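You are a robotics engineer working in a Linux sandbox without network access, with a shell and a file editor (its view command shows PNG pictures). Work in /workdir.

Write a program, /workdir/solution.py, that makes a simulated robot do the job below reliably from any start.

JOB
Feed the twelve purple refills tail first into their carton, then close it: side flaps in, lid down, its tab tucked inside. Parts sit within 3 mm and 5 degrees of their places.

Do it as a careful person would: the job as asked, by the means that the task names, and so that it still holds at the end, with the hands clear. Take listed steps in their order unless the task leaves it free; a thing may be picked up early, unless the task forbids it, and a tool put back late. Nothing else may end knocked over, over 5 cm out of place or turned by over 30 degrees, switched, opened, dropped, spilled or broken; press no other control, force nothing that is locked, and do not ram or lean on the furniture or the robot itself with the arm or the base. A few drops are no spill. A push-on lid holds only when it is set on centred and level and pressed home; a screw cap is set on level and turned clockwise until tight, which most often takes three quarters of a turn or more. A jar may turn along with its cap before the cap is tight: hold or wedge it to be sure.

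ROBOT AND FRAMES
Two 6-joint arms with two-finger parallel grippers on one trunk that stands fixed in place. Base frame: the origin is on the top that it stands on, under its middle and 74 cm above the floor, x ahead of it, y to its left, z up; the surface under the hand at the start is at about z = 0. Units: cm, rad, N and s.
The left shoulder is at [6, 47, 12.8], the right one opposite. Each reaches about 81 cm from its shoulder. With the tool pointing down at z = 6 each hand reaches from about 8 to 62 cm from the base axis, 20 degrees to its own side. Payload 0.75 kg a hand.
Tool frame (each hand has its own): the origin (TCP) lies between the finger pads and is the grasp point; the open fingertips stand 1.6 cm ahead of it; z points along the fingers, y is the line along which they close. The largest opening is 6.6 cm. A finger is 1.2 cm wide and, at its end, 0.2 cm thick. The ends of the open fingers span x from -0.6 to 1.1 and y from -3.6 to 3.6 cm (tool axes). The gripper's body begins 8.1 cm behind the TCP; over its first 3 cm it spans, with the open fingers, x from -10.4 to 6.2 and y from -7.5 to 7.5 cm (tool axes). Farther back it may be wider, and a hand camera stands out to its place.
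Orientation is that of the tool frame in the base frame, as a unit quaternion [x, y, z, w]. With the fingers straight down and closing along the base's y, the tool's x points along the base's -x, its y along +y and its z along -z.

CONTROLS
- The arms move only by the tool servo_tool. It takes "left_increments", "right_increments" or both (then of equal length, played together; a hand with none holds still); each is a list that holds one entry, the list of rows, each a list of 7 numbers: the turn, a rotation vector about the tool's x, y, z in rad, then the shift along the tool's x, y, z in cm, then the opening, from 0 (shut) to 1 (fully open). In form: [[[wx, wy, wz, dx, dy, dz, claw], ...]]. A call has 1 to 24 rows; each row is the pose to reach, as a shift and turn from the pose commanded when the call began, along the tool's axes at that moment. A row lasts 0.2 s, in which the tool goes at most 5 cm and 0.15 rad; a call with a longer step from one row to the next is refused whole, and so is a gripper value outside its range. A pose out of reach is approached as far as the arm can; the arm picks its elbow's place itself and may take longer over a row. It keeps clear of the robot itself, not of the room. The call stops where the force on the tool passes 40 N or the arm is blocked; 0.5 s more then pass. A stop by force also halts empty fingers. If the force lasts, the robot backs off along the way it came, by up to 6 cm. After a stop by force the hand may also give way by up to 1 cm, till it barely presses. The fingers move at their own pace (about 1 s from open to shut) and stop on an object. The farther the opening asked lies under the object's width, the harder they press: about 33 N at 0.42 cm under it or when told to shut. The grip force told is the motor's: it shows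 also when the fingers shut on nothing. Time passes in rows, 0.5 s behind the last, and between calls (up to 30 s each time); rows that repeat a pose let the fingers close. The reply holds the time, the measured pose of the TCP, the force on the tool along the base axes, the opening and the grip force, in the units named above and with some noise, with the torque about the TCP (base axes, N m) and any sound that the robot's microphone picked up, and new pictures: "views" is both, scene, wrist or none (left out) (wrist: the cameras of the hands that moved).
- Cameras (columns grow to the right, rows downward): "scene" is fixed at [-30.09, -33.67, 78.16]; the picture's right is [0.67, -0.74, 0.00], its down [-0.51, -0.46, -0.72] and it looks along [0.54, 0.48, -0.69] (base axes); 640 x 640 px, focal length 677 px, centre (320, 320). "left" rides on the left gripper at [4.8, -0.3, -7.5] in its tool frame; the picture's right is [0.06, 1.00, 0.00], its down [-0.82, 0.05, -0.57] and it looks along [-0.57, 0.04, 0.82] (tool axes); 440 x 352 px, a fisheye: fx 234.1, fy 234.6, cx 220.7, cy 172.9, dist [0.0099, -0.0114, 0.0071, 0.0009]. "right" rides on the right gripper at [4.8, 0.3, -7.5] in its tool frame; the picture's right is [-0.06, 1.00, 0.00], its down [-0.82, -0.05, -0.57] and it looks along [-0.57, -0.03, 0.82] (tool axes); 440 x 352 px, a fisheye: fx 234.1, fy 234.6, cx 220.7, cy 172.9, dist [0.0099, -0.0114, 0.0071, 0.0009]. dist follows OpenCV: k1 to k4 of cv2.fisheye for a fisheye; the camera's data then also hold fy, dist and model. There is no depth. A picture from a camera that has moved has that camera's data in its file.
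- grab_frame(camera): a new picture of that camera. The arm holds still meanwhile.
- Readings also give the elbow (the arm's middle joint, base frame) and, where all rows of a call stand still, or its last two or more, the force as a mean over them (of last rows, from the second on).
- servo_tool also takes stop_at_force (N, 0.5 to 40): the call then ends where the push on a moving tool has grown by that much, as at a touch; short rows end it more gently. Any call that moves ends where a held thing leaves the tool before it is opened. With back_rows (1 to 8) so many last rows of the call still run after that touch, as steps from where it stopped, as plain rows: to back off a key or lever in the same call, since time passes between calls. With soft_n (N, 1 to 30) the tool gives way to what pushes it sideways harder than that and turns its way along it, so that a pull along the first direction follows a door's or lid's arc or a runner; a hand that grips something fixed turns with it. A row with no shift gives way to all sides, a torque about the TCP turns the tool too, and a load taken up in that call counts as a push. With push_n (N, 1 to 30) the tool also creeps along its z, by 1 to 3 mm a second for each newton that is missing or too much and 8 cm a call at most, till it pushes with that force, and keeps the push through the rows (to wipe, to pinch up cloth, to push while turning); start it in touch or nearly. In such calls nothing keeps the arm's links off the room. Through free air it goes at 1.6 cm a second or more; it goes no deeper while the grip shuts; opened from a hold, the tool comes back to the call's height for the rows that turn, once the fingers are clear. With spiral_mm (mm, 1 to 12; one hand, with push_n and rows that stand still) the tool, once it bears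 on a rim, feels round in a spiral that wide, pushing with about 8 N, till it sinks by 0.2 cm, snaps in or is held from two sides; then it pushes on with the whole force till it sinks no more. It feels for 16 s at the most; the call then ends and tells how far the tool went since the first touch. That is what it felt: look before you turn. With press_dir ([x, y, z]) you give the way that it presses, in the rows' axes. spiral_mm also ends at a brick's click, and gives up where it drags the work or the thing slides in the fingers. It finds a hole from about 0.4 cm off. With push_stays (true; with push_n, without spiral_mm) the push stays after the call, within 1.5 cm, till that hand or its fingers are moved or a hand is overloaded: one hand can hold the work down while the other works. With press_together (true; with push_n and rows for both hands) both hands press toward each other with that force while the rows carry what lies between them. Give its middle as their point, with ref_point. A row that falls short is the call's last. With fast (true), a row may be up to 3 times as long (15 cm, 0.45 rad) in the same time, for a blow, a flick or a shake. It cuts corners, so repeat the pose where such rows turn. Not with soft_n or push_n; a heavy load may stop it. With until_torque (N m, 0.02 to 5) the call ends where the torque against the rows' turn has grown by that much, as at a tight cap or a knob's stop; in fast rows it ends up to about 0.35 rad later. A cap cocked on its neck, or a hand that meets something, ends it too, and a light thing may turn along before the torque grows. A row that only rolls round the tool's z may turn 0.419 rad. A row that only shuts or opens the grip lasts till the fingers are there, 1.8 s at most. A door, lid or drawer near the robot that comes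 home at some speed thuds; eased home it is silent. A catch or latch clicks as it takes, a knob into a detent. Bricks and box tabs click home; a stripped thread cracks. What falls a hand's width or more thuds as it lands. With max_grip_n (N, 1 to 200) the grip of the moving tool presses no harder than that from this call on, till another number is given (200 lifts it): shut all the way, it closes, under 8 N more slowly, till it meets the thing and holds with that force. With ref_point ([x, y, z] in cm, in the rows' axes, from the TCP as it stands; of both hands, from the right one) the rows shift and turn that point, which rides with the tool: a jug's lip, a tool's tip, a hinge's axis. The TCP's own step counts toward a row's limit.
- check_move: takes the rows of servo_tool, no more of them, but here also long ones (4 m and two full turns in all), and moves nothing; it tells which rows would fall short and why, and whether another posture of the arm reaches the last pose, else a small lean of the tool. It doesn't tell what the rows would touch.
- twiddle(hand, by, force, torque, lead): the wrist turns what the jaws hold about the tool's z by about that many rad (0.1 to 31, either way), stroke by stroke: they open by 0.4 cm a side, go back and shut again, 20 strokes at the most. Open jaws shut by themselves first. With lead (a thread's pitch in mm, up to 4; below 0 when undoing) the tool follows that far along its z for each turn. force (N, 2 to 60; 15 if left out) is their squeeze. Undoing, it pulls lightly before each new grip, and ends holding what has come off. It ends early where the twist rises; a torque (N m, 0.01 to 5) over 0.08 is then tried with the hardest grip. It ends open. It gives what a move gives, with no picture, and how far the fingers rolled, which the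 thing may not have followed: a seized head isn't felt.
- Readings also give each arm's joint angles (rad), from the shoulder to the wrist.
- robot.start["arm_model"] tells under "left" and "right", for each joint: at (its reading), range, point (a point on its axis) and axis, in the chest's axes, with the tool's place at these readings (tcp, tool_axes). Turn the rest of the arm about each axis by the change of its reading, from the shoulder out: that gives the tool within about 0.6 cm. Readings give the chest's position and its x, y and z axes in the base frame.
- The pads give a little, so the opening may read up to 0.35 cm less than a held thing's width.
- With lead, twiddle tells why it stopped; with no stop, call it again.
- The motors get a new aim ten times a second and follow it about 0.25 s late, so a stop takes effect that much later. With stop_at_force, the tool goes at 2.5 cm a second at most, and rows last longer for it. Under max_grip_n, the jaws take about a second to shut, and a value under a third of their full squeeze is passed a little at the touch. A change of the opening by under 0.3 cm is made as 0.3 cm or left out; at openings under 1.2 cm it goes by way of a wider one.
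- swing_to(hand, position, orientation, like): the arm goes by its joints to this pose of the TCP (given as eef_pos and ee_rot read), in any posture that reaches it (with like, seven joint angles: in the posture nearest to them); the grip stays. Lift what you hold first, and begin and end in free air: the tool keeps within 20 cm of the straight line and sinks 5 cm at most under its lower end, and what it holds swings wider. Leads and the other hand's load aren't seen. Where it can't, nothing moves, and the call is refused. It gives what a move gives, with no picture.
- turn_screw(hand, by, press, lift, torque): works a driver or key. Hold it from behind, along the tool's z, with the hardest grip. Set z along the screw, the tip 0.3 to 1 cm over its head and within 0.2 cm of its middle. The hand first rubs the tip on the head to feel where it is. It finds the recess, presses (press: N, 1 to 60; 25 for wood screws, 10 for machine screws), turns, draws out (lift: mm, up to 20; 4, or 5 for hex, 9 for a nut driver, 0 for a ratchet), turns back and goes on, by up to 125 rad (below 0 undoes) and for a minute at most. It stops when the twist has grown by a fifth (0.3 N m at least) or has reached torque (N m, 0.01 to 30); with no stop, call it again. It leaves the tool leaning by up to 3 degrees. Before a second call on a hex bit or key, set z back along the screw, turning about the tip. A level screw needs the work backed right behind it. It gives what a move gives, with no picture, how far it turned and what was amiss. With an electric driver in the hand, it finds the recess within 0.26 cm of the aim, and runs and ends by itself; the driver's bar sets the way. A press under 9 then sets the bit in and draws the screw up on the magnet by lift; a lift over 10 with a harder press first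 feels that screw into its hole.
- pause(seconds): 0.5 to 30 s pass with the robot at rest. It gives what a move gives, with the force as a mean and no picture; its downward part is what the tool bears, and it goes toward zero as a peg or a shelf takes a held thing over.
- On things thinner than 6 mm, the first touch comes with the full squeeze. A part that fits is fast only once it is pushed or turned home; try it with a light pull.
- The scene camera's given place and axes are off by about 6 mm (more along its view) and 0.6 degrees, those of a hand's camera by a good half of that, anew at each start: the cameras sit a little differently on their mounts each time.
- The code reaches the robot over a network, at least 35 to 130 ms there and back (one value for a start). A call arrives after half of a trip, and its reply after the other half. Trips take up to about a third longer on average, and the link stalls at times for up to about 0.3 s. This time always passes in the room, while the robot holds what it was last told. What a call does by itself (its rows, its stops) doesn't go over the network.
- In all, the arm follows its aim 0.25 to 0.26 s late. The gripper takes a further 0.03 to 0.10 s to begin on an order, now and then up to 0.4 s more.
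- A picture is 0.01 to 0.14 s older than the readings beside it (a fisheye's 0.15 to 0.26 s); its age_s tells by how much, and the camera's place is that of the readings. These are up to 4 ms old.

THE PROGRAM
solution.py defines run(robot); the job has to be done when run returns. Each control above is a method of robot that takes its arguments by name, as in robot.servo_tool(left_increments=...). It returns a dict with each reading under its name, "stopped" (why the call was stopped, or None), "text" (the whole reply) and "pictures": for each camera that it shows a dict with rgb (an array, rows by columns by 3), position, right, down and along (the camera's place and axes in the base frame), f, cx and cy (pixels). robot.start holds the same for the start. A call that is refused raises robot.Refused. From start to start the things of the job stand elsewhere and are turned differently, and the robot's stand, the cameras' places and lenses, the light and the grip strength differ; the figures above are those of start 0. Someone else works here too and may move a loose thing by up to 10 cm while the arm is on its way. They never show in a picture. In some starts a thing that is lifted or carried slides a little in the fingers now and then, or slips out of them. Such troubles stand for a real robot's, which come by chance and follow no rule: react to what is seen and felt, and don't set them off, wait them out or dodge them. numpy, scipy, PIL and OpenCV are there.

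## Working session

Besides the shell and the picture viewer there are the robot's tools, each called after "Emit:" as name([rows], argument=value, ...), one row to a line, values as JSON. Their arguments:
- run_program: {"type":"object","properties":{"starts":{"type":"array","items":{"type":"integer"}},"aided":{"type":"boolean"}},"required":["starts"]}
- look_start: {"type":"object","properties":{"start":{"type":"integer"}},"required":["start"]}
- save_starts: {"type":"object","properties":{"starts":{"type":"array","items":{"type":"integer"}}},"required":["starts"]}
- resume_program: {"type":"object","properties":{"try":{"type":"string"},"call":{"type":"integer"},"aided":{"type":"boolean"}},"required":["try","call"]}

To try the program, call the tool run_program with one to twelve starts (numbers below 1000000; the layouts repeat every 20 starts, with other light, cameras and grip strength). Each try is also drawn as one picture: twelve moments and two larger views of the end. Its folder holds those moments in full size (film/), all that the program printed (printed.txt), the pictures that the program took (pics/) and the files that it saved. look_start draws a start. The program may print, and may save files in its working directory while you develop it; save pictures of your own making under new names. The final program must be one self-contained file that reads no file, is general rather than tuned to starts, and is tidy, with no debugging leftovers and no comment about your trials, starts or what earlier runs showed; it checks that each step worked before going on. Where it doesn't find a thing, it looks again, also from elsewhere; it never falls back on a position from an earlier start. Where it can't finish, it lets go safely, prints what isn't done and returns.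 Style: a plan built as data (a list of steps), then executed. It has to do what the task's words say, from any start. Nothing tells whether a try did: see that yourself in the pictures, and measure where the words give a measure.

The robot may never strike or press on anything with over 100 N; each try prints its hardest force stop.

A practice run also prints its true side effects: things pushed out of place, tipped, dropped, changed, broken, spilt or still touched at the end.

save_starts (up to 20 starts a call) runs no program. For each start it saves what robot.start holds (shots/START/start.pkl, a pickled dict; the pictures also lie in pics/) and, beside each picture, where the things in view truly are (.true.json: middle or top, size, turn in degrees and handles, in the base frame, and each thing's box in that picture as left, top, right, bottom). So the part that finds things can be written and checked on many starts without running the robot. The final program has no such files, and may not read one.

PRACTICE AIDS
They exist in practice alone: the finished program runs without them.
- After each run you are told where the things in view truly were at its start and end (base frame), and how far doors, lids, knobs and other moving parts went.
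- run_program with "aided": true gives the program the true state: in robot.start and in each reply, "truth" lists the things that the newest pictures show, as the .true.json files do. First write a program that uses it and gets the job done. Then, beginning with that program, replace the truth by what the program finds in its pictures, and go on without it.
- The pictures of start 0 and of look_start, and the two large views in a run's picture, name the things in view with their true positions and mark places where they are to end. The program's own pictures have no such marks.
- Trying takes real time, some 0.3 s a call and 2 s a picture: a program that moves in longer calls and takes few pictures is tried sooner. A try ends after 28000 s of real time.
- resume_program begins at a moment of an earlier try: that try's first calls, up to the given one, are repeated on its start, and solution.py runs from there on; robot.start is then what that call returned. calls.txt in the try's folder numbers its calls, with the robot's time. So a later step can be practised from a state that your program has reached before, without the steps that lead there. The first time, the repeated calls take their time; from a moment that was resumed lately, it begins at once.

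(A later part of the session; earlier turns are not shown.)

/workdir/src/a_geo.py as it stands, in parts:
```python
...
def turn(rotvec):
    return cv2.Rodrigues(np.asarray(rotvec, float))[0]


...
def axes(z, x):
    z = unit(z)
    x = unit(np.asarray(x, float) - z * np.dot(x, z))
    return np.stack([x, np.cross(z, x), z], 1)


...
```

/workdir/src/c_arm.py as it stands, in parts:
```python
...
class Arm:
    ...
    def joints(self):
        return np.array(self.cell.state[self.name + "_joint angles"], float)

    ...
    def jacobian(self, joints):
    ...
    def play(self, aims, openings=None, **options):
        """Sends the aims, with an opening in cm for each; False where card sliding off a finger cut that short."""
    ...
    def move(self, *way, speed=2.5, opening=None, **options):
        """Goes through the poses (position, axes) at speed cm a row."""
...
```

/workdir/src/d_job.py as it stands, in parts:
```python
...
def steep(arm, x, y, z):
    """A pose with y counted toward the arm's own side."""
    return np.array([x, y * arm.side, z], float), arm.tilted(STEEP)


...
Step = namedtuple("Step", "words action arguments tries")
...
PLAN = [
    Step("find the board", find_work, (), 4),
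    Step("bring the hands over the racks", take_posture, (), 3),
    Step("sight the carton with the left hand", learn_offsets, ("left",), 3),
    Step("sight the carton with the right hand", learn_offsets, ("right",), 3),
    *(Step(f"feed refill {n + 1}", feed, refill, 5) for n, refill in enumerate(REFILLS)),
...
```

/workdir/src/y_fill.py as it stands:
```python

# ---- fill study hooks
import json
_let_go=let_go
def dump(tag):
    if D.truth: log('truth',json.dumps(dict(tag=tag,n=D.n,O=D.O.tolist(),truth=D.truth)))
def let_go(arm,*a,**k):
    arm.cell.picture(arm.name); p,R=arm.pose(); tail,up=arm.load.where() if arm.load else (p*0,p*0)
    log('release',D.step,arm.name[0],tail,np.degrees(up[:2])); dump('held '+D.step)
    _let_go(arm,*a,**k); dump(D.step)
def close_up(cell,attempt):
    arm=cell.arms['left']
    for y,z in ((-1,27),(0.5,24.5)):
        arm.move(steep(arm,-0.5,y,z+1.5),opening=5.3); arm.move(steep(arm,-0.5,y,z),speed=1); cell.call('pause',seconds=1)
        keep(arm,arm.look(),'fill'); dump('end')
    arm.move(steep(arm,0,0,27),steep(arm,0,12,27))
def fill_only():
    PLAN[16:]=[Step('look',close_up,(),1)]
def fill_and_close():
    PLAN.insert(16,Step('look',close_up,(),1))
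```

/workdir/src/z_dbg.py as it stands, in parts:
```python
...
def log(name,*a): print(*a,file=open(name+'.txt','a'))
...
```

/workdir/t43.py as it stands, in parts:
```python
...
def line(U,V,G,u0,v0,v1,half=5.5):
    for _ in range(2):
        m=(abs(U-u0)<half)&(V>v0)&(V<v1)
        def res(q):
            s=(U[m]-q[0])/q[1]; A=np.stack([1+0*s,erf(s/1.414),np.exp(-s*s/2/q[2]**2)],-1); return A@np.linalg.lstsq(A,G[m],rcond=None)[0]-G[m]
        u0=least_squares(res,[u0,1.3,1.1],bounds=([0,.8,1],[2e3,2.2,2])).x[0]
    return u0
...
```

View /workdir/v/a.png

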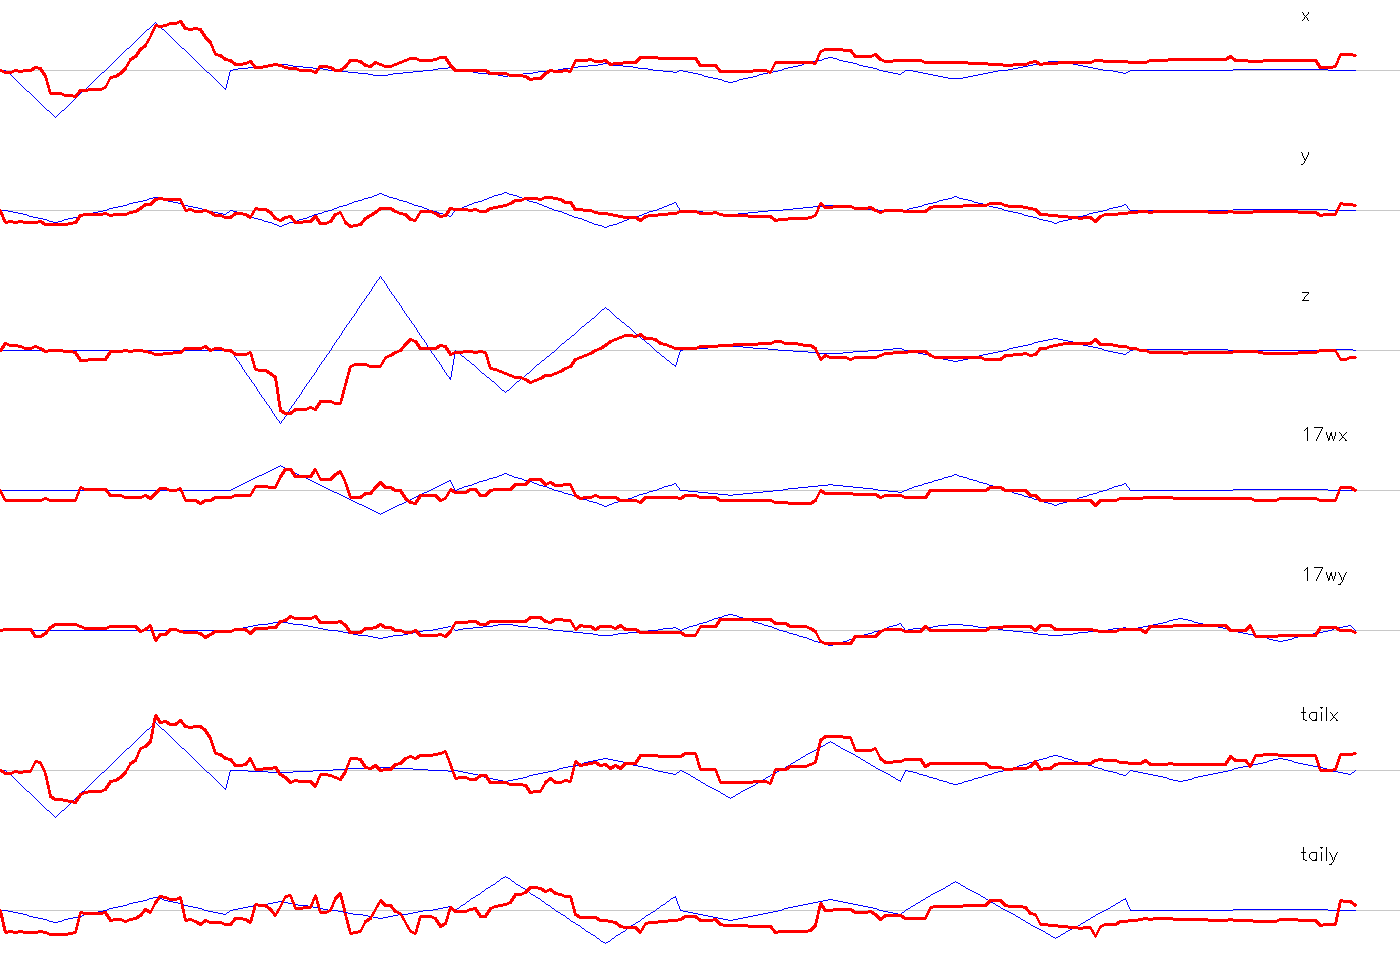

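```bash
cd /workdir; cat > src/e51.py <<'E'
def sweep(cell,attempt,hand):
    arm=cell.arms[hand]
    arm.move(steep(arm,0,10,29),steep(arm,-0.5,0,25),opening=0); arm.move(steep(arm,0,-0.5,23.5),speed=.5)
    J=arm.jacobian(arm.joints()); log('sweep',json.dumps(dict(hand=hand,J=J.tolist(),axes=cell.axes.tolist())))
    p0,R0=arm.aim; s=-J@arm.slack
    def go(tag):
        arm.play([(p0+s[:3],turn(s[3:])@R0,arm.slack)]*2); st=cell.state
        log('sweep',json.dumps(dict(tag=tag,q=(np.linalg.solve(J,s)).tolist(),p=list(st[hand+'_eef_pos']),r=list(st[hand+'_ee_rot']),j=list(st[hand+'_joint angles']),t=st['clock'])))
    go(-1); go(-1)
    for j,d,n in ((0,.04,15),(1,.04,12),(4,.0015,16),(5,.0015,16)):
        for k in [1]*n+[-1]*(2*n)+[1]*n:
            s[j]+=k*d; go(j)
    arm.move(steep(arm,0,0,27),steep(arm,0,22,28))
PLAN[4:]=[Step('sweep',sweep,('left',),1)]
E
./mk.sh a_geo.py b_board.py c_arm.py d_job.py z_dbg.py y_fill.py s_state.py e51.py
cat > sw.py <<'E'
import json,sys,numpy as np,cv2
from scipy.spatial.transform import Rotation as Ro
np.set_printoptions(precision=2,suppress=True,linewidth=200)
L=[json.loads(l) for l in open(sys.argv[1]+'/sweep.txt')]; J=np.array(L[0]['J']); L=L[1:]
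j=np.array([l['j'] for l in L])[:,[0,1,3,4,5,6]]; q=np.array([l['q'] for l in L])
j=(j-j[1])*1e3; q=(q-q[1])*1e3
p=np.array([l['p'] for l in L]); R=Ro.from_quat([l['r'] for l in L]); w=(R*R[1].inv()).as_rotvec()
m=np.c_[p-p[1],w]; c=q@J.T*1e-3
ext=lambda m:np.c_[m[:,0]-17*m[:,4],m[:,1]+17*m[:,3]]
A=np.c_[q*1.6,ext(c)*80]; B=np.c_[j*1.6,ext(m)*80]
im=np.full((8*130,1300,3),255,np.uint8)
for k in range(8):
    y=lambda v:int(k*130+65-v); cv2.line(im,(0,y(0)),(1400,y(0)),(200,200,200))
    for i in range(len(L)-1):
        cv2.line(im,(i*5,y(A[i,k])),(i*5+5,y(A[i+1,k])),(255,0,0)); cv2.line(im,(i*5,y(B[i,k])),(i*5+5,y(B[i+1,k])),(0,0,255),2)
cv2.imwrite('v/a.png',im)
E
```

```text
(no output)
```

Emit:
resume_program(try="059_start1021", call=27, aided=true)

```text
start 1021: the program ran to its end; ended at 273 s after 241 calls; force stops 0; side effects: none; picture: runs/074_start1021/film.png
truly, at the start (base frame, cm): purple ink refill middle [14.8, 14.0, 10.3], turned 180.0 degrees; purple ink refill middle [22.8, 14.0, 10.3], turned 180.0 degrees; purple ink refill middle [14.8, 18.5, 10.3], turned 180.0 degrees; purple ink refill middle [22.8, 18.5, 10.3], turned 180.0 degrees; purple ink refill middle [14.8, 23.0, 10.3], turned 180.0 degrees; purple ink refill middle [22.8, 23.0, 10.3], turned 180.0 degrees; purple ink refill middle [14.8, -13.0, 10.3], turned 180.0 degrees; purple ink refill middle [22.8, -13.0, 10.3], turned 180.0 degrees; purple ink refill middle [14.8, -17.5, 10.3], turned 180.0 degrees; purple ink refill middle [22.8, -17.5, 10.3], turned 180.0 degrees; purple ink refill middle [14.8, -22.0, 10.3], turned 180.0 degrees; purple ink refill middle [22.8, -22.0, 10.3], turned 180.0 degrees; purple ink carton tuck tab middle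 [23.4, 0.5, 24.1], turned to 12.0 degrees (shut 100.0, open 0.0); purple ink carton lid middle [22.0, 0.5, 21.7], turned to 122.0 degrees (shut 0.0, open 150.0); purple ink carton left flap middle [19.0, 3.6, 21.1], turned to 112.0 degrees (shut 0.0, open 140.0); purple ink carton right flap middle [19.0, -2.7, 21.0], turned to 118.0 degrees (shut 0.0, open 140.0)
truly, at the end (base frame, cm): purple ink refill middle [14.8, 14.0, 10.3], turned 180.0 degrees; purple ink refill middle [22.8, 14.0, 10.3], turned 180.0 degrees; purple ink refill middle [14.8, 18.5, 10.3], turned 180.0 degrees; purple ink refill middle [22.8, 18.5, 10.3], turned 180.0 degrees; purple ink refill middle [14.8, 23.0, 10.3], turned 180.0 degrees; purple ink refill middle [22.8, 23.0, 10.3], turned 180.0 degrees; purple ink refill middle [14.8, -13.0, 10.3], turned 180.0 degrees; purple ink refill middle [22.8, -13.0, 10.3], turned 180.0 degrees; purple ink refill middle [14.8, -17.5, 10.3], turned 180.0 degrees; purple ink refill middle [22.8, -17.5, 10.3], turned 180.0 degrees; purple ink refill middle [14.8, -22.0, 10.3], turned 180.0 degrees; purple ink refill middle [22.8, -22.0, 10.3], turned 180.0 degrees; purple ink carton left flap middle [19.0, 3.6, 21.1], turned to 112.0 degrees (shut 0.0, open 140.0); purple ink carton tuck tab middle [23.4, 0.5, 24.1], turned to 12.0 degrees (shut 100.0, open 0.0); purple ink carton lid middle [22.0, 0.5, 21.7], turned to 122.0 degrees (shut 0.0, open 150.0); purple ink carton right flap middle [19.0, -2.7, 21.0], turned to 118.0 degrees (shut 0.0, open 140.0)
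truly, parts that move: purple ink carton tuck tab turns from 100 (shut) to 0 (open) degrees: 12 at the start, 12 to 12 on the way, 12 at the end; purple ink carton lid turns from 0 (shut) to 150 (open) degrees: 122 at the start, 122 to 122 on the way, 122 at the end; purple ink carton left flap turns from 0 (shut) to 140 (open) degrees: 112 at the start, 112 to 112 on the way, 112 at the end; purple ink carton right flap turns from 0 (shut) to 140 (open) degrees: 118 at the start, 118 to 118 on the way, 118 at the end
Done: twelve refills are in the carton, and it is closed.
```

```bash
cd /workdir; python3 sw.py runs/074_start1021
```

```text
(no output)
```

View /workdir/v/a.png

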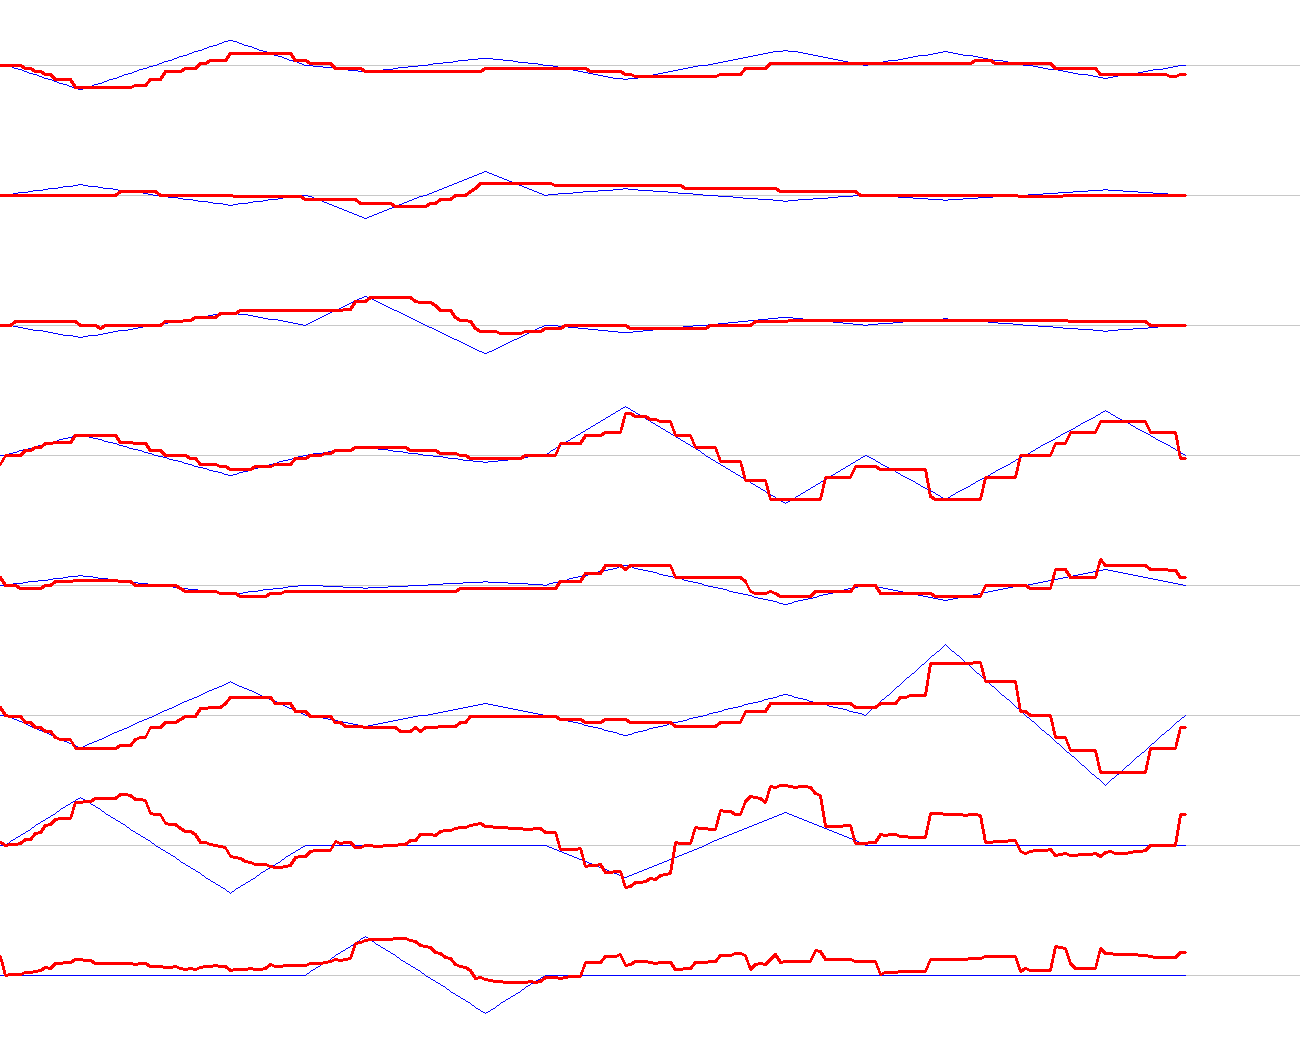

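```bash
cd /workdir; ls; ls src; cat mk.sh; wc -l src/*.py | tail -70
```

```text
__pycache__
ba.pkl
ba.py
cl.sh
dev
dump.py
fl.py
fs.py
ft.py
fu.py
hs.py
ik.py
lib.py
mk.sh
mont.py
ob2.py
obs.py
ov.py
pics
runs
shots
show.py
sim1.py
solution.py
src
src_old1
src_old2
src_old3
st.sh
start0
sw.py
t1.py
t10.py
t11.py
t12.py
t13.py
t14.py
t15.py
t16.py
t17.py
t18.py
t19.py
t2.py
t20.py
t21.py
t22.py
t23.py
t24.py
t25.py
t26.py
t27.py
t28.py
t29.py
t3.py
t30.py
t31.py
t32.py
t33.py
t34.py
t35.py
t36.py
t37.py
t38.py
t39.py
t4.py
t40.py
t41.py
t42.py
t43.py
t44.py
t5.py
t6.py
t7.py
t8.py
t9.py
tv.py
v
a_geo.py
b_board.py
c_arm.py
closure_ok.txt
d_job.py
e10.py
e11.py
e12.py
e13.py
e14.py
e15.py
e16.py
e17.py
e18.py
e19.py
e20.py
e21.py
e22.py
e23.py
e24.py
e25.py
e26.py
e27.py
e28.py
e29.py
e30.py
e31.py
e32.py
e33.py
e34.py
e35.py
e36.py
e37.py
e38.py
e39.py
e40.py
e41.py
e42.py
e43.py
e44.py
e45.py
e46.py
e47.py
e48.py
e49.py
e5.py
e50.py
e51.py
e7.py
e8.py
e9.py
s_state.py
y_close.py
y_fill.py
y_ob.py
z_dbg.py
#!/bin/sh
cd /workdir/src; cat "$@" > ../solution.py
   126 src/a_geo.py
   193 src/b_board.py
   318 src/c_arm.py
   420 src/d_job.py
    54 src/e10.py
    17 src/e11.py
    42 src/e12.py
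    19 src/e13.py
    58 src/e14.py
    59 src/e15.py
     9 src/e16.py
    17 src/e17.py
    18 src/e18.py
    12 src/e19.py
    16 src/e20.py
    15 src/e21.py
    19 src/e22.py
    58 src/e23.py
    85 src/e24.py
    23 src/e25.py
    22 src/e26.py
    13 src/e27.py
    79 src/e28.py
    10 src/e29.py
     1 src/e30.py
     9 src/e31.py
     1 src/e32.py
    16 src/e33.py
    16 src/e34.py
    45 src/e35.py
    56 src/e36.py
    34 src/e37.py
    17 src/e38.py
    14 src/e39.py
    56 src/e40.py
    66 src/e41.py
    22 src/e42.py
    21 src/e43.py
    23 src/e44.py
    10 src/e45.py
    28 src/e46.py
    56 src/e47.py
    22 src/e48.py
    23 src/e49.py
    45 src/e5.py
    55 src/e50.py
    14 src/e51.py
    29 src/e7.py
    34 src/e8.py
    19 src/e9.py
     1 src/s_state.py
    34 src/y_close.py
    20 src/y_fill.py
    29 src/y_ob.py
   114 src/z_dbg.py
  2632 total
```

```bash
cd /workdir; cat src/a_geo.py src/c_arm.py
```

```text
"""Feeds twelve refills into their carton and closes it.

All poses are given in the frame of the work board: its origin is on the table under the carton,
x points to the lid's hinge, y along the racks, z up. Lengths are in cm.
"""
import copy
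from collections import namedtuple
from contextlib import suppress

import cv2
import numpy as np
from scipy.linalg import block_diag
from scipy.ndimage import map_coordinates
from scipy.spatial.distance import cdist
from scipy.spatial.transform import Rotation

# ---------------------------------------------------------------- geometry


def unit(v):
    return np.asarray(v, float) / np.linalg.norm(v)


def turn(rotvec):
    return cv2.Rodrigues(np.asarray(rotvec, float))[0]


def turn_of(R):
    return Rotation.from_matrix(R).as_rotvec()


def axes(z, x):
    z = unit(z)
    x = unit(np.asarray(x, float) - z * np.dot(x, z))
    return np.stack([x, np.cross(z, x), z], 1)


class Camera:
    """A pinhole or fisheye camera at position p with axes R (right, down, along)."""

    def __init__(self, picture):
        self.rgb = picture["rgb"]
        self.p = np.array(picture["position"], float)
        self.R = axes(picture["along"], picture["right"])
        self.f = np.array([picture["f"], picture.get("fy", picture["f"])], float)
        self.c = np.array([picture["cx"], picture["cy"]], float)
        self.k = np.array(picture["dist"], float) if picture.get("model") == "fisheye" else None

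    def at(self, p, R):
        other = copy.copy(self)
        other.p, other.R = p, R
        return other

    def nudged(self, step):
        return self.at(self.p + step[:3], turn(step[3:]) @ self.R)

    def _bulge(self, angle):
        return np.polyval([*self.k[::-1], 1], angle * angle)

    def project(self, points):
        q = (np.asarray(points, float) - self.p) @ self.R
        if self.k is None:
            return q[..., :2] / q[..., 2:] * self.f + self.c
        r = np.linalg.norm(q[..., :2], axis=-1, keepdims=True) + 1e-12
        angle = np.arctan2(r, q[..., 2:])
        return q[..., :2] / r * angle * self._bulge(angle) * self.f + self.c

    def rays(self, pixels):
        m = (np.asarray(pixels, float) - self.c) / self.f
        if self.k is None:
            d = np.concatenate([m, np.ones_like(m[..., :1])], -1)
        else:
            r = np.linalg.norm(m, axis=-1, keepdims=True) + 1e-12
            angle = r
            for _ in range(5):
                angle = r / self._bulge(angle)
            d = np.concatenate([m / r * np.sin(angle), np.cos(angle)], -1)
        return d @ self.R.T / np.linalg.norm(d, axis=-1, keepdims=True)

    def normals(self, points, tangents):
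        """Pixels of points on edges, the edges' normals there, and their pixels per cm."""
        uv = self.project(points)
        t = (self.project(points + 0.02 * tangents) - uv) / 0.02
        scale = np.linalg.norm(t, axis=1) + 1e-9
        return uv, np.stack([-t[:, 1], t[:, 0]], 1) / scale[:, None], scale

    def slopes(self, points, normals):
        """How far points move along their normals in the picture as the camera is nudged."""
        uv = self.project(points)
        return np.stack([((self.nudged(e * 1e-4).project(points) - uv) * normals).sum(1) / 1e-4
                         for e in np.eye(6)], 1)


def sample(image, uv):
    return map_coordinates(image, [uv[..., 1], uv[..., 0]], order=1, mode="nearest")


def blurred(image, sigma=0.7):
    return cv2.GaussianBlur(image.astype(np.float32), (0, 0), sigma)


def warmth(rgb):
    """Red less blue: high on wood, low on the mat."""
    image = blurred(rgb)
    return image[..., 0] - image[..., 2]


def steepest_rise(image, uv, normals, reach):
    """Offset along each normal of the steepest rise of the image, and its height."""
    s = np.arange(-reach - 1, reach + 1.01, 0.5)
    profile = sample(image, uv[:, None] + s[None, :, None] * normals[:, None])
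    rise, s = profile[:, 4:] - profile[:, :-4], s[2:-2]
    j = np.clip((rise * (1 - 0.3 * (s / reach) ** 2)).argmax(1), 1, len(s) - 2)
    a, b, c = (rise[np.arange(len(j)), j + i] for i in (-1, 0, 1))
    return s[j] + 0.5 * np.clip(0.5 * (a - c) / np.minimum(a - 2 * b + c, -1e-6), -1, 1), b


def robust_step(slopes, offsets, scale, stiffness, strain):
    """The step that explains the offsets, outliers aside, against a prior already off by strain."""
    step = np.zeros(slopes.shape[1])
    for _ in range(8):
        w = 1 / (1 + ((offsets - slopes @ step) / scale) ** 2)
        step = np.linalg.solve(slopes.T @ (slopes * w[:, None]) + stiffness,
                               slopes.T @ (w * offsets) - stiffness @ strain)
    return step, offsets - slopes @ step


# ---------------------------------------------------------------- the arms

OPENING = 6.6
# A finger's outline as its hand's camera sees it, wide open, in the tool frame.
FINGER = np.array([[1.852, 5.299, -3.171], [0.858, 3.332, 1.637], [-0.105, 3.286, 1.532], [-2.067, 3.772, -4.5]])
TIP = np.array([-0.1, 0, 1.55])            # the lowest corner of the shut fingers
POSTURE = [0.8, -0.4, 0, 2.0, 0.5, 0.9, 2.3]
DEAD_BAND = np.array([4, 8, 5.5, 3.5, 3.5, 3.5]) * 1e-3   # rad that a joint trails its aim by friction
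SAG = 1.0                  # by which a hand hangs under its aim


class Trouble(Exception):
    """A step could not be done."""


class Dropped(Trouble):
    """The refill has left the fingers."""


def fit_fingers(given, brightness):
    """A hand camera laid onto the outline of its open fingers, and the share of the worse one that matches."""
    points, tangents = [], []
    for side in (1, -1):
        corners = FINGER * [1, side, 1]
        for i, (first, last, count) in enumerate([(0.05, 0.92, 14), (0.25, 0.75, 5), (0.04, 0.95, 24)]):
            edge = corners[i + 1] - corners[i]
            points += [corners[i] + t * edge for t in np.linspace(first, last, count)]
            tangents += [side * unit(edge)] * count
    points, tangents = np.array(points), np.array(tangents)
    stiffness = np.diag(1 / np.array([0.9, 0.9, 1.2, 0.0105, 0.0105, 0.0105]) ** 2)
    strain = np.zeros(6)
    for reach in (20, 12, 6, 3, 2):
        camera = given.nudged(strain)
        uv, n, _ = camera.normals(points, tangents)
        offset, rise = steepest_rise(np.sqrt(brightness), uv, n, reach)
        good = rise > 0.3 * np.median(rise)
        step, rest = robust_step(camera.slopes(points[good], n[good]), offset[good],
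                                 max(0.5, reach / 5), stiffness, strain)
        strain = strain + step
    good[good] = abs(rest) < 0.7
    return given.nudged(strain), good.reshape(2, -1).mean(1).min()


def past_fingers(mount, width):
    """1 where a hand's camera sees past its own fingers, else 0."""
    height, breadth = mount.rgb.shape[:2]
    free = np.ones((height, breadth), np.uint8)
    for side, far in ((1, breadth + 50), (-1, -50)):
        a, b, c, d = (FINGER - [0, (OPENING - width) / 2, 0]) * [1, side, 1]
        uv = mount.project([a, (a + b) / 2, b, c, d, d + 0.45 * (d - c)])
        corners = np.vstack([[far, uv[0, 1] - 12], uv[0] - [0, 10], uv[1:],
                             [uv[-1, 0], height + 50], [far, height + 50]])
        cv2.fillPoly(free, [np.round(corners).astype(np.int32)], 0)
    return cv2.erode(free, np.ones((9, 9), np.uint8)).astype(np.float32)


class Offsets:
    """How far a hand truly is from its readings (a shift and a turn, base frame).

    This is a smooth function of the hand's pose, learnt from all its pictures as a Gaussian
    process. The board may drift meanwhile; its age counts how far it may have done so.
    """

    SPREAD = np.diag(np.array([1.2, 1.2, 1.2, 0.05, 0.05, 0.05]) ** 2)
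    DRIFT = np.diag(np.array([0.01, 0.01, 0, 0, 0, 0.0002]) ** 2)

    def __init__(self):
        self.seen, self.firmness, self.pull = np.zeros((0, 13)), [], []
        self.weights, self.gain = np.zeros(0), np.zeros((0, 0))

    @staticmethod
    def key(p, R, age):
        return np.r_[p / 40, R.ravel() / 1.8, age][None]

    def kernel(self, a, b):
        d = cdist(a[:, :12], b[:, :12])
        smooth = 1 + np.exp(-d * d / 2) + 0.003 * np.exp(-3 * d)
        return np.kron(smooth, self.SPREAD) + np.kron(np.minimum.outer(a[:, 12], b[:, 12]), self.DRIFT)

    def mean(self, key):
        return self.kernel(key, self.seen) @ self.weights

    def doubt(self, key):
        k = self.kernel(key, self.seen)
        return self.kernel(key, key) - k @ self.gain @ k.T

    def learn(self, key, offset, firmness):
        """Takes in the offset that a picture gave when weighed against what was known."""
        self.pull.append(firmness @ offset + np.linalg.solve(self.doubt(key), offset - self.mean(key)))
        self.firmness.append(firmness)
        self.seen = np.vstack([self.seen, key])
        firm = block_diag(*self.firmness)
        inverse = np.linalg.inv(np.eye(len(firm)) + firm @ self.kernel(self.seen, self.seen))
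        self.weights, self.gain = inverse @ np.concatenate(self.pull), inverse @ firm


class Arm:
    """One arm, steered in the board's frame. Its camera tells how far the readings are off."""

    def __init__(self, cell, name):
        self.cell, self.name = cell, name
        self.side = 1 if name == "left" else -1
        start = cell.robot.start
        self.model = {key: np.array(value) for key, value in start["arm_model"][name].items()}
        camera, (p, R) = Camera(start["pictures"][name]), self.reading()
        self.given = self.mount = camera.at(R.T @ (camera.p - p), R.T @ camera.R)
        self.brightest = blurred(camera.rgb).mean(2)
        self.offsets = Offsets()
        self.aim, self.slack, self.opening = self.reading(), np.zeros(6), OPENING
        self.meant = None          # where the last move led, had nothing held the tool back
        self.load = None

    def reading(self):
        state = self.cell.state
        return (np.array(state[self.name + "_eef_pos"], float),
                Rotation.from_quat(state[self.name + "_ee_rot"]).as_matrix())

    def width(self):
        return self.cell.state[self.name + "_grip_width"]

    def joints(self):
        return np.array(self.cell.state[self.name + "_joint angles"], float)

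    def pose(self):
        """Where the tool truly is on the board."""
        p, R = self.reading()
        offset = self.offsets.mean(Offsets.key(p, R, self.cell.age))
        return self.cell.axes.T @ (p + offset[:3] - self.cell.origin), self.cell.axes.T @ turn(offset[3:]) @ R

    def as_read(self, p, R):
        """What the readings are where the tool truly is at this pose on the board."""
        true = read = self.cell.origin + self.cell.axes @ p, self.cell.axes @ R
        for _ in range(3):
            offset = self.offsets.mean(Offsets.key(*read, self.cell.age))
            read = true[0] - offset[:3], turn(-offset[3:]) @ true[1]
        return read

    def tilted(self, tilt, roll=0.0):
        """Fingers closing along x, leaning by tilt toward this arm, their ends swung to +x by roll."""
        s, c = np.sin(np.radians(tilt)), np.cos(np.radians(tilt))
        return turn([0, -np.radians(roll), 0]) @ axes([0, -self.side * s, -c], [0, -self.side * c, s])

    def jacobian(self, joints):
        model, R, t, lines = self.model, np.eye(3), np.zeros(3), []
        for axis, point, angle in zip(model["axis"], model["point"], joints - model["at"]):
            lines.append((R @ axis, R @ point + t))
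            step = turn(axis * angle)
            t, R = t + R @ (point - step @ point), R @ step
        tcp = R @ model["tcp"] + t
        return np.array([np.r_[np.cross(a, tcp - o), a] for a, o in lines if a.any()]).T

    def aims(self, start, way, speed, least=1):
        """Aims that lead the tool from start (as read) along the way, each joint's friction allowed for."""
        joints = self.joints()
        driven = self.model["axis"].any(1)
        p, R = start
        lead, lead_turn, slack = self.aim[0] - p, self.aim[1] @ R.T, self.slack
        for goal, goal_R in (self.as_read(*pose) for pose in way):
            step = np.r_[goal - p, turn_of(goal_R @ R.T)]
            count = max(least, int(max(np.linalg.norm(step[:3]) / speed, np.linalg.norm(step[3:]) / 0.1)) + 1)
            for _ in range(count):
                p, R = p + step[:3] / count, turn(step[3:] / count) @ R
                J = self.jacobian(joints)
                change = np.linalg.lstsq(J, step / count, rcond=1e-4)[0]
                joints[driven] += change
                slack = np.where(abs(change) * count > 0.001, DEAD_BAND * np.sign(change), slack)
                extra = J @ (slack - self.slack)
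                yield p + lead + extra[:3], turn(extra[3:]) @ lead_turn @ R, slack

    def play(self, aims, openings=None, **options):
        """Sends the aims, with an opening in cm for each; False where card sliding off a finger cut that short."""
        steps = list(zip(aims, openings or [self.opening] * len(aims)))
        for i in range(0, len(steps), 24):
            p0, R0 = self.aim
            part = steps[i:i + 24]
            rows = [np.r_[turn_of(R0.T @ R), R0.T @ (p - p0), opening / OPENING].tolist() for (p, R, _), opening in part]
            stopped = self.cell.call("servo_tool", **{self.name + "_increments": [rows]}, **options)["stopped"]
            (p, R, self.slack), self.opening = part[-1]
            self.aim = self.reading() if stopped else (p, R)
            if stopped:
                self.meant = self.pose()
                if "held thing" not in stopped:
                    raise Trouble(stopped)
                if self.load is not None:
                    raise Dropped("the refill has slipped out")
                arm = self.cell.arms["left" if "left hand" in stopped else "right"]
                arm.aim = p, R = arm.reading()
                arm.play([(p + [0, 0, SAG], R, arm.slack)] * 2)
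                return False
        return True

    def move(self, *way, speed=2.5, opening=None, **options):
        """Goes through the poses (position, axes) at speed cm a row."""
        if opening is not None:
            self.opening = opening
        aims = list(self.aims(self.reading(), way, speed))
        self.meant = way[-1]
        if not self.play(aims + aims[-1:], **options):
            self.move(way[-1], speed=speed)

    def glide(self, pose, opening=0.0, pressing=False, **options):
        """Goes slowly to the pose, the opening in step. A pressing tool does not make up for its lag."""
        aims = list(self.aims(self.as_read(*self.meant) if pressing else self.reading(), [pose], 1.0, 6))
        openings = np.linspace(self.opening, opening, len(aims) + 1)[1:].tolist()
        self.meant = pose
        if not self.play(aims + aims[-1:], openings + [opening], **options):
            self.move(pose, speed=0.5)

    def miss(self, pose):
        """How far the tool is from the pose, in cm, a turn counted at 15 cm from it."""
        p, R = self.pose()
        return max(np.linalg.norm(p - pose[0]), 15 * np.linalg.norm(turn_of(pose[1] @ R.T)))

    def settle(self, pose, within=0.12, tries=3):
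        for _ in range(tries):
            if self.miss(pose) < within:
                break
            self.move(pose, speed=1.5)
        self.meant = pose

    def creep(self, point, goal):
        """Edges a point of the tool frame to an x and y by shoulder and elbow, which slip least."""
        for _ in range(16):
            p, R = self.pose()
            gap = goal - (p + R @ point)[:2]
            if abs(gap).max() < 0.07:
                break
            J = self.jacobian(self.joints())[:, [0, 2]]
            motion = self.cell.axes.T @ (J[:3] + np.cross(J[3:].T, self.reading()[1] @ point).T)
            change = np.linalg.solve(motion[:2], gap)
            change = np.where(abs(change) > 0.001, np.clip(change, -0.003, 0.003), 0)
            slack = self.slack.copy()
            slack[[0, 2]] = np.where(change, DEAD_BAND[[0, 2]] * np.sign(change), slack[[0, 2]])
            step = J @ (change + 0.3 * (slack - self.slack)[[0, 2]])
            self.play([(self.aim[0] + step[:3], turn(step[3:]) @ self.aim[1], slack)] * 2)

    def grip(self, opening, rows=4, **options):
        self.opening = opening
        self.play([(*self.aim, self.slack)] * rows, **options)

    def swing(self, pose):
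        p, R = self.as_read(*pose)
        self.cell.call("swing_to", hand=self.name, position=p.tolist(), like=POSTURE,
                       orientation=Rotation.from_matrix(R).as_quat().tolist())
        self.cell.call("pause", seconds=1)
        self.aim, self.slack = (p, R), np.zeros(6)

    def calibrate(self):
        """Finds how the camera sits on the hand. Only the fingers stay dark in all pictures."""
        self.brightest = np.maximum(self.brightest, blurred(self.camera().rgb).mean(2))
        self.mount, match = fit_fingers(self.given, self.brightest)
        if match < 0.7:
            raise Trouble(f"the {self.name} hand's camera does not make out its fingers")

    def camera(self):
        """A new picture, placed on the board by the readings."""
        p, R = self.pose()
        return Camera(self.cell.picture(self.name)).at(p + R @ self.mount.p, R @ self.mount.R)

    def locate(self):
        """Corrects the readings by a picture of the board; returns the camera, or None."""
        cell, guess = self.cell, self.camera()
        p, R = self.reading()
        key, free = Offsets.key(p, R, cell.age), past_fingers(self.mount, self.width())
        to_nudge = np.kron(np.eye(2), cell.axes.T)
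        to_nudge[:3, 3:] = cell.axes.T @ np.cross(np.eye(3), R @ self.mount.p).T
        doubt = to_nudge @ self.offsets.doubt(key) @ to_nudge.T
        span = min(9, int(np.degrees(3 * np.sqrt(doubt.diagonal()[3:].max()))))
        start = aim(guess, cell.slots, free, span) if span > 1 else guess
        camera, match, firmness = fit_board(start, cell.slots, free, guess, EDGE_NOISE ** 2 * np.linalg.inv(doubt))
        if match < 0.6:
            return None
        true_R = cell.axes @ camera.R @ self.mount.R.T
        offset = np.r_[cell.origin + cell.axes @ camera.p - true_R @ self.mount.p - p, turn_of(true_R @ R.T)]
        self.offsets.learn(key, offset, to_nudge.T @ firmness @ to_nudge / EDGE_NOISE ** 2)
        cell.age += 1
        return camera

    def look(self):
        """Like locate, for places where the hand must not go on unless it has seen the board."""
        camera = self.locate() or self.locate()
        if camera is None:
            raise Trouble(f"the {self.name} hand's camera does not find the board")
        return camera


class Cell:
    """The robot, its newest readings and what is known of the board."""

    def __init__(self, robot):
        self.robot, self.state = robot, dict(robot.start)
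        self.origin, self.axes, self.view = np.zeros(3), np.eye(3), None
        self.slots, self.age = list(SLOTS), 0
        self.arms = {name: Arm(self, name) for name in ("left", "right")}

    def call(self, control, **arguments):
        reply = getattr(self.robot, control)(**arguments)
        self.state.update(reply)
        return reply

    def picture(self, camera):
        return self.call("grab_frame", camera=camera)["pictures"][camera]

    def survey(self):
        """A new scene picture placed in the board's frame, which follows the board where that has moved."""
        camera, known = Camera(self.picture("scene")), self.view
        view = find_board(camera, self.slots, known)
        if view is None:
            return known and camera.at(known.p, known.R)
        ends = np.array([[0, 22, 6], [0, -22, 6]])
        moved = known is not None and abs(view.project(ends) - known.project(ends)).max() > 2.5
        if known is None or moved:
            self.view, (self.origin, self.axes) = view, board_frame(camera, view)
        if moved:
            self.age += 2500
            raise Trouble("the board has moved")
        return view
```

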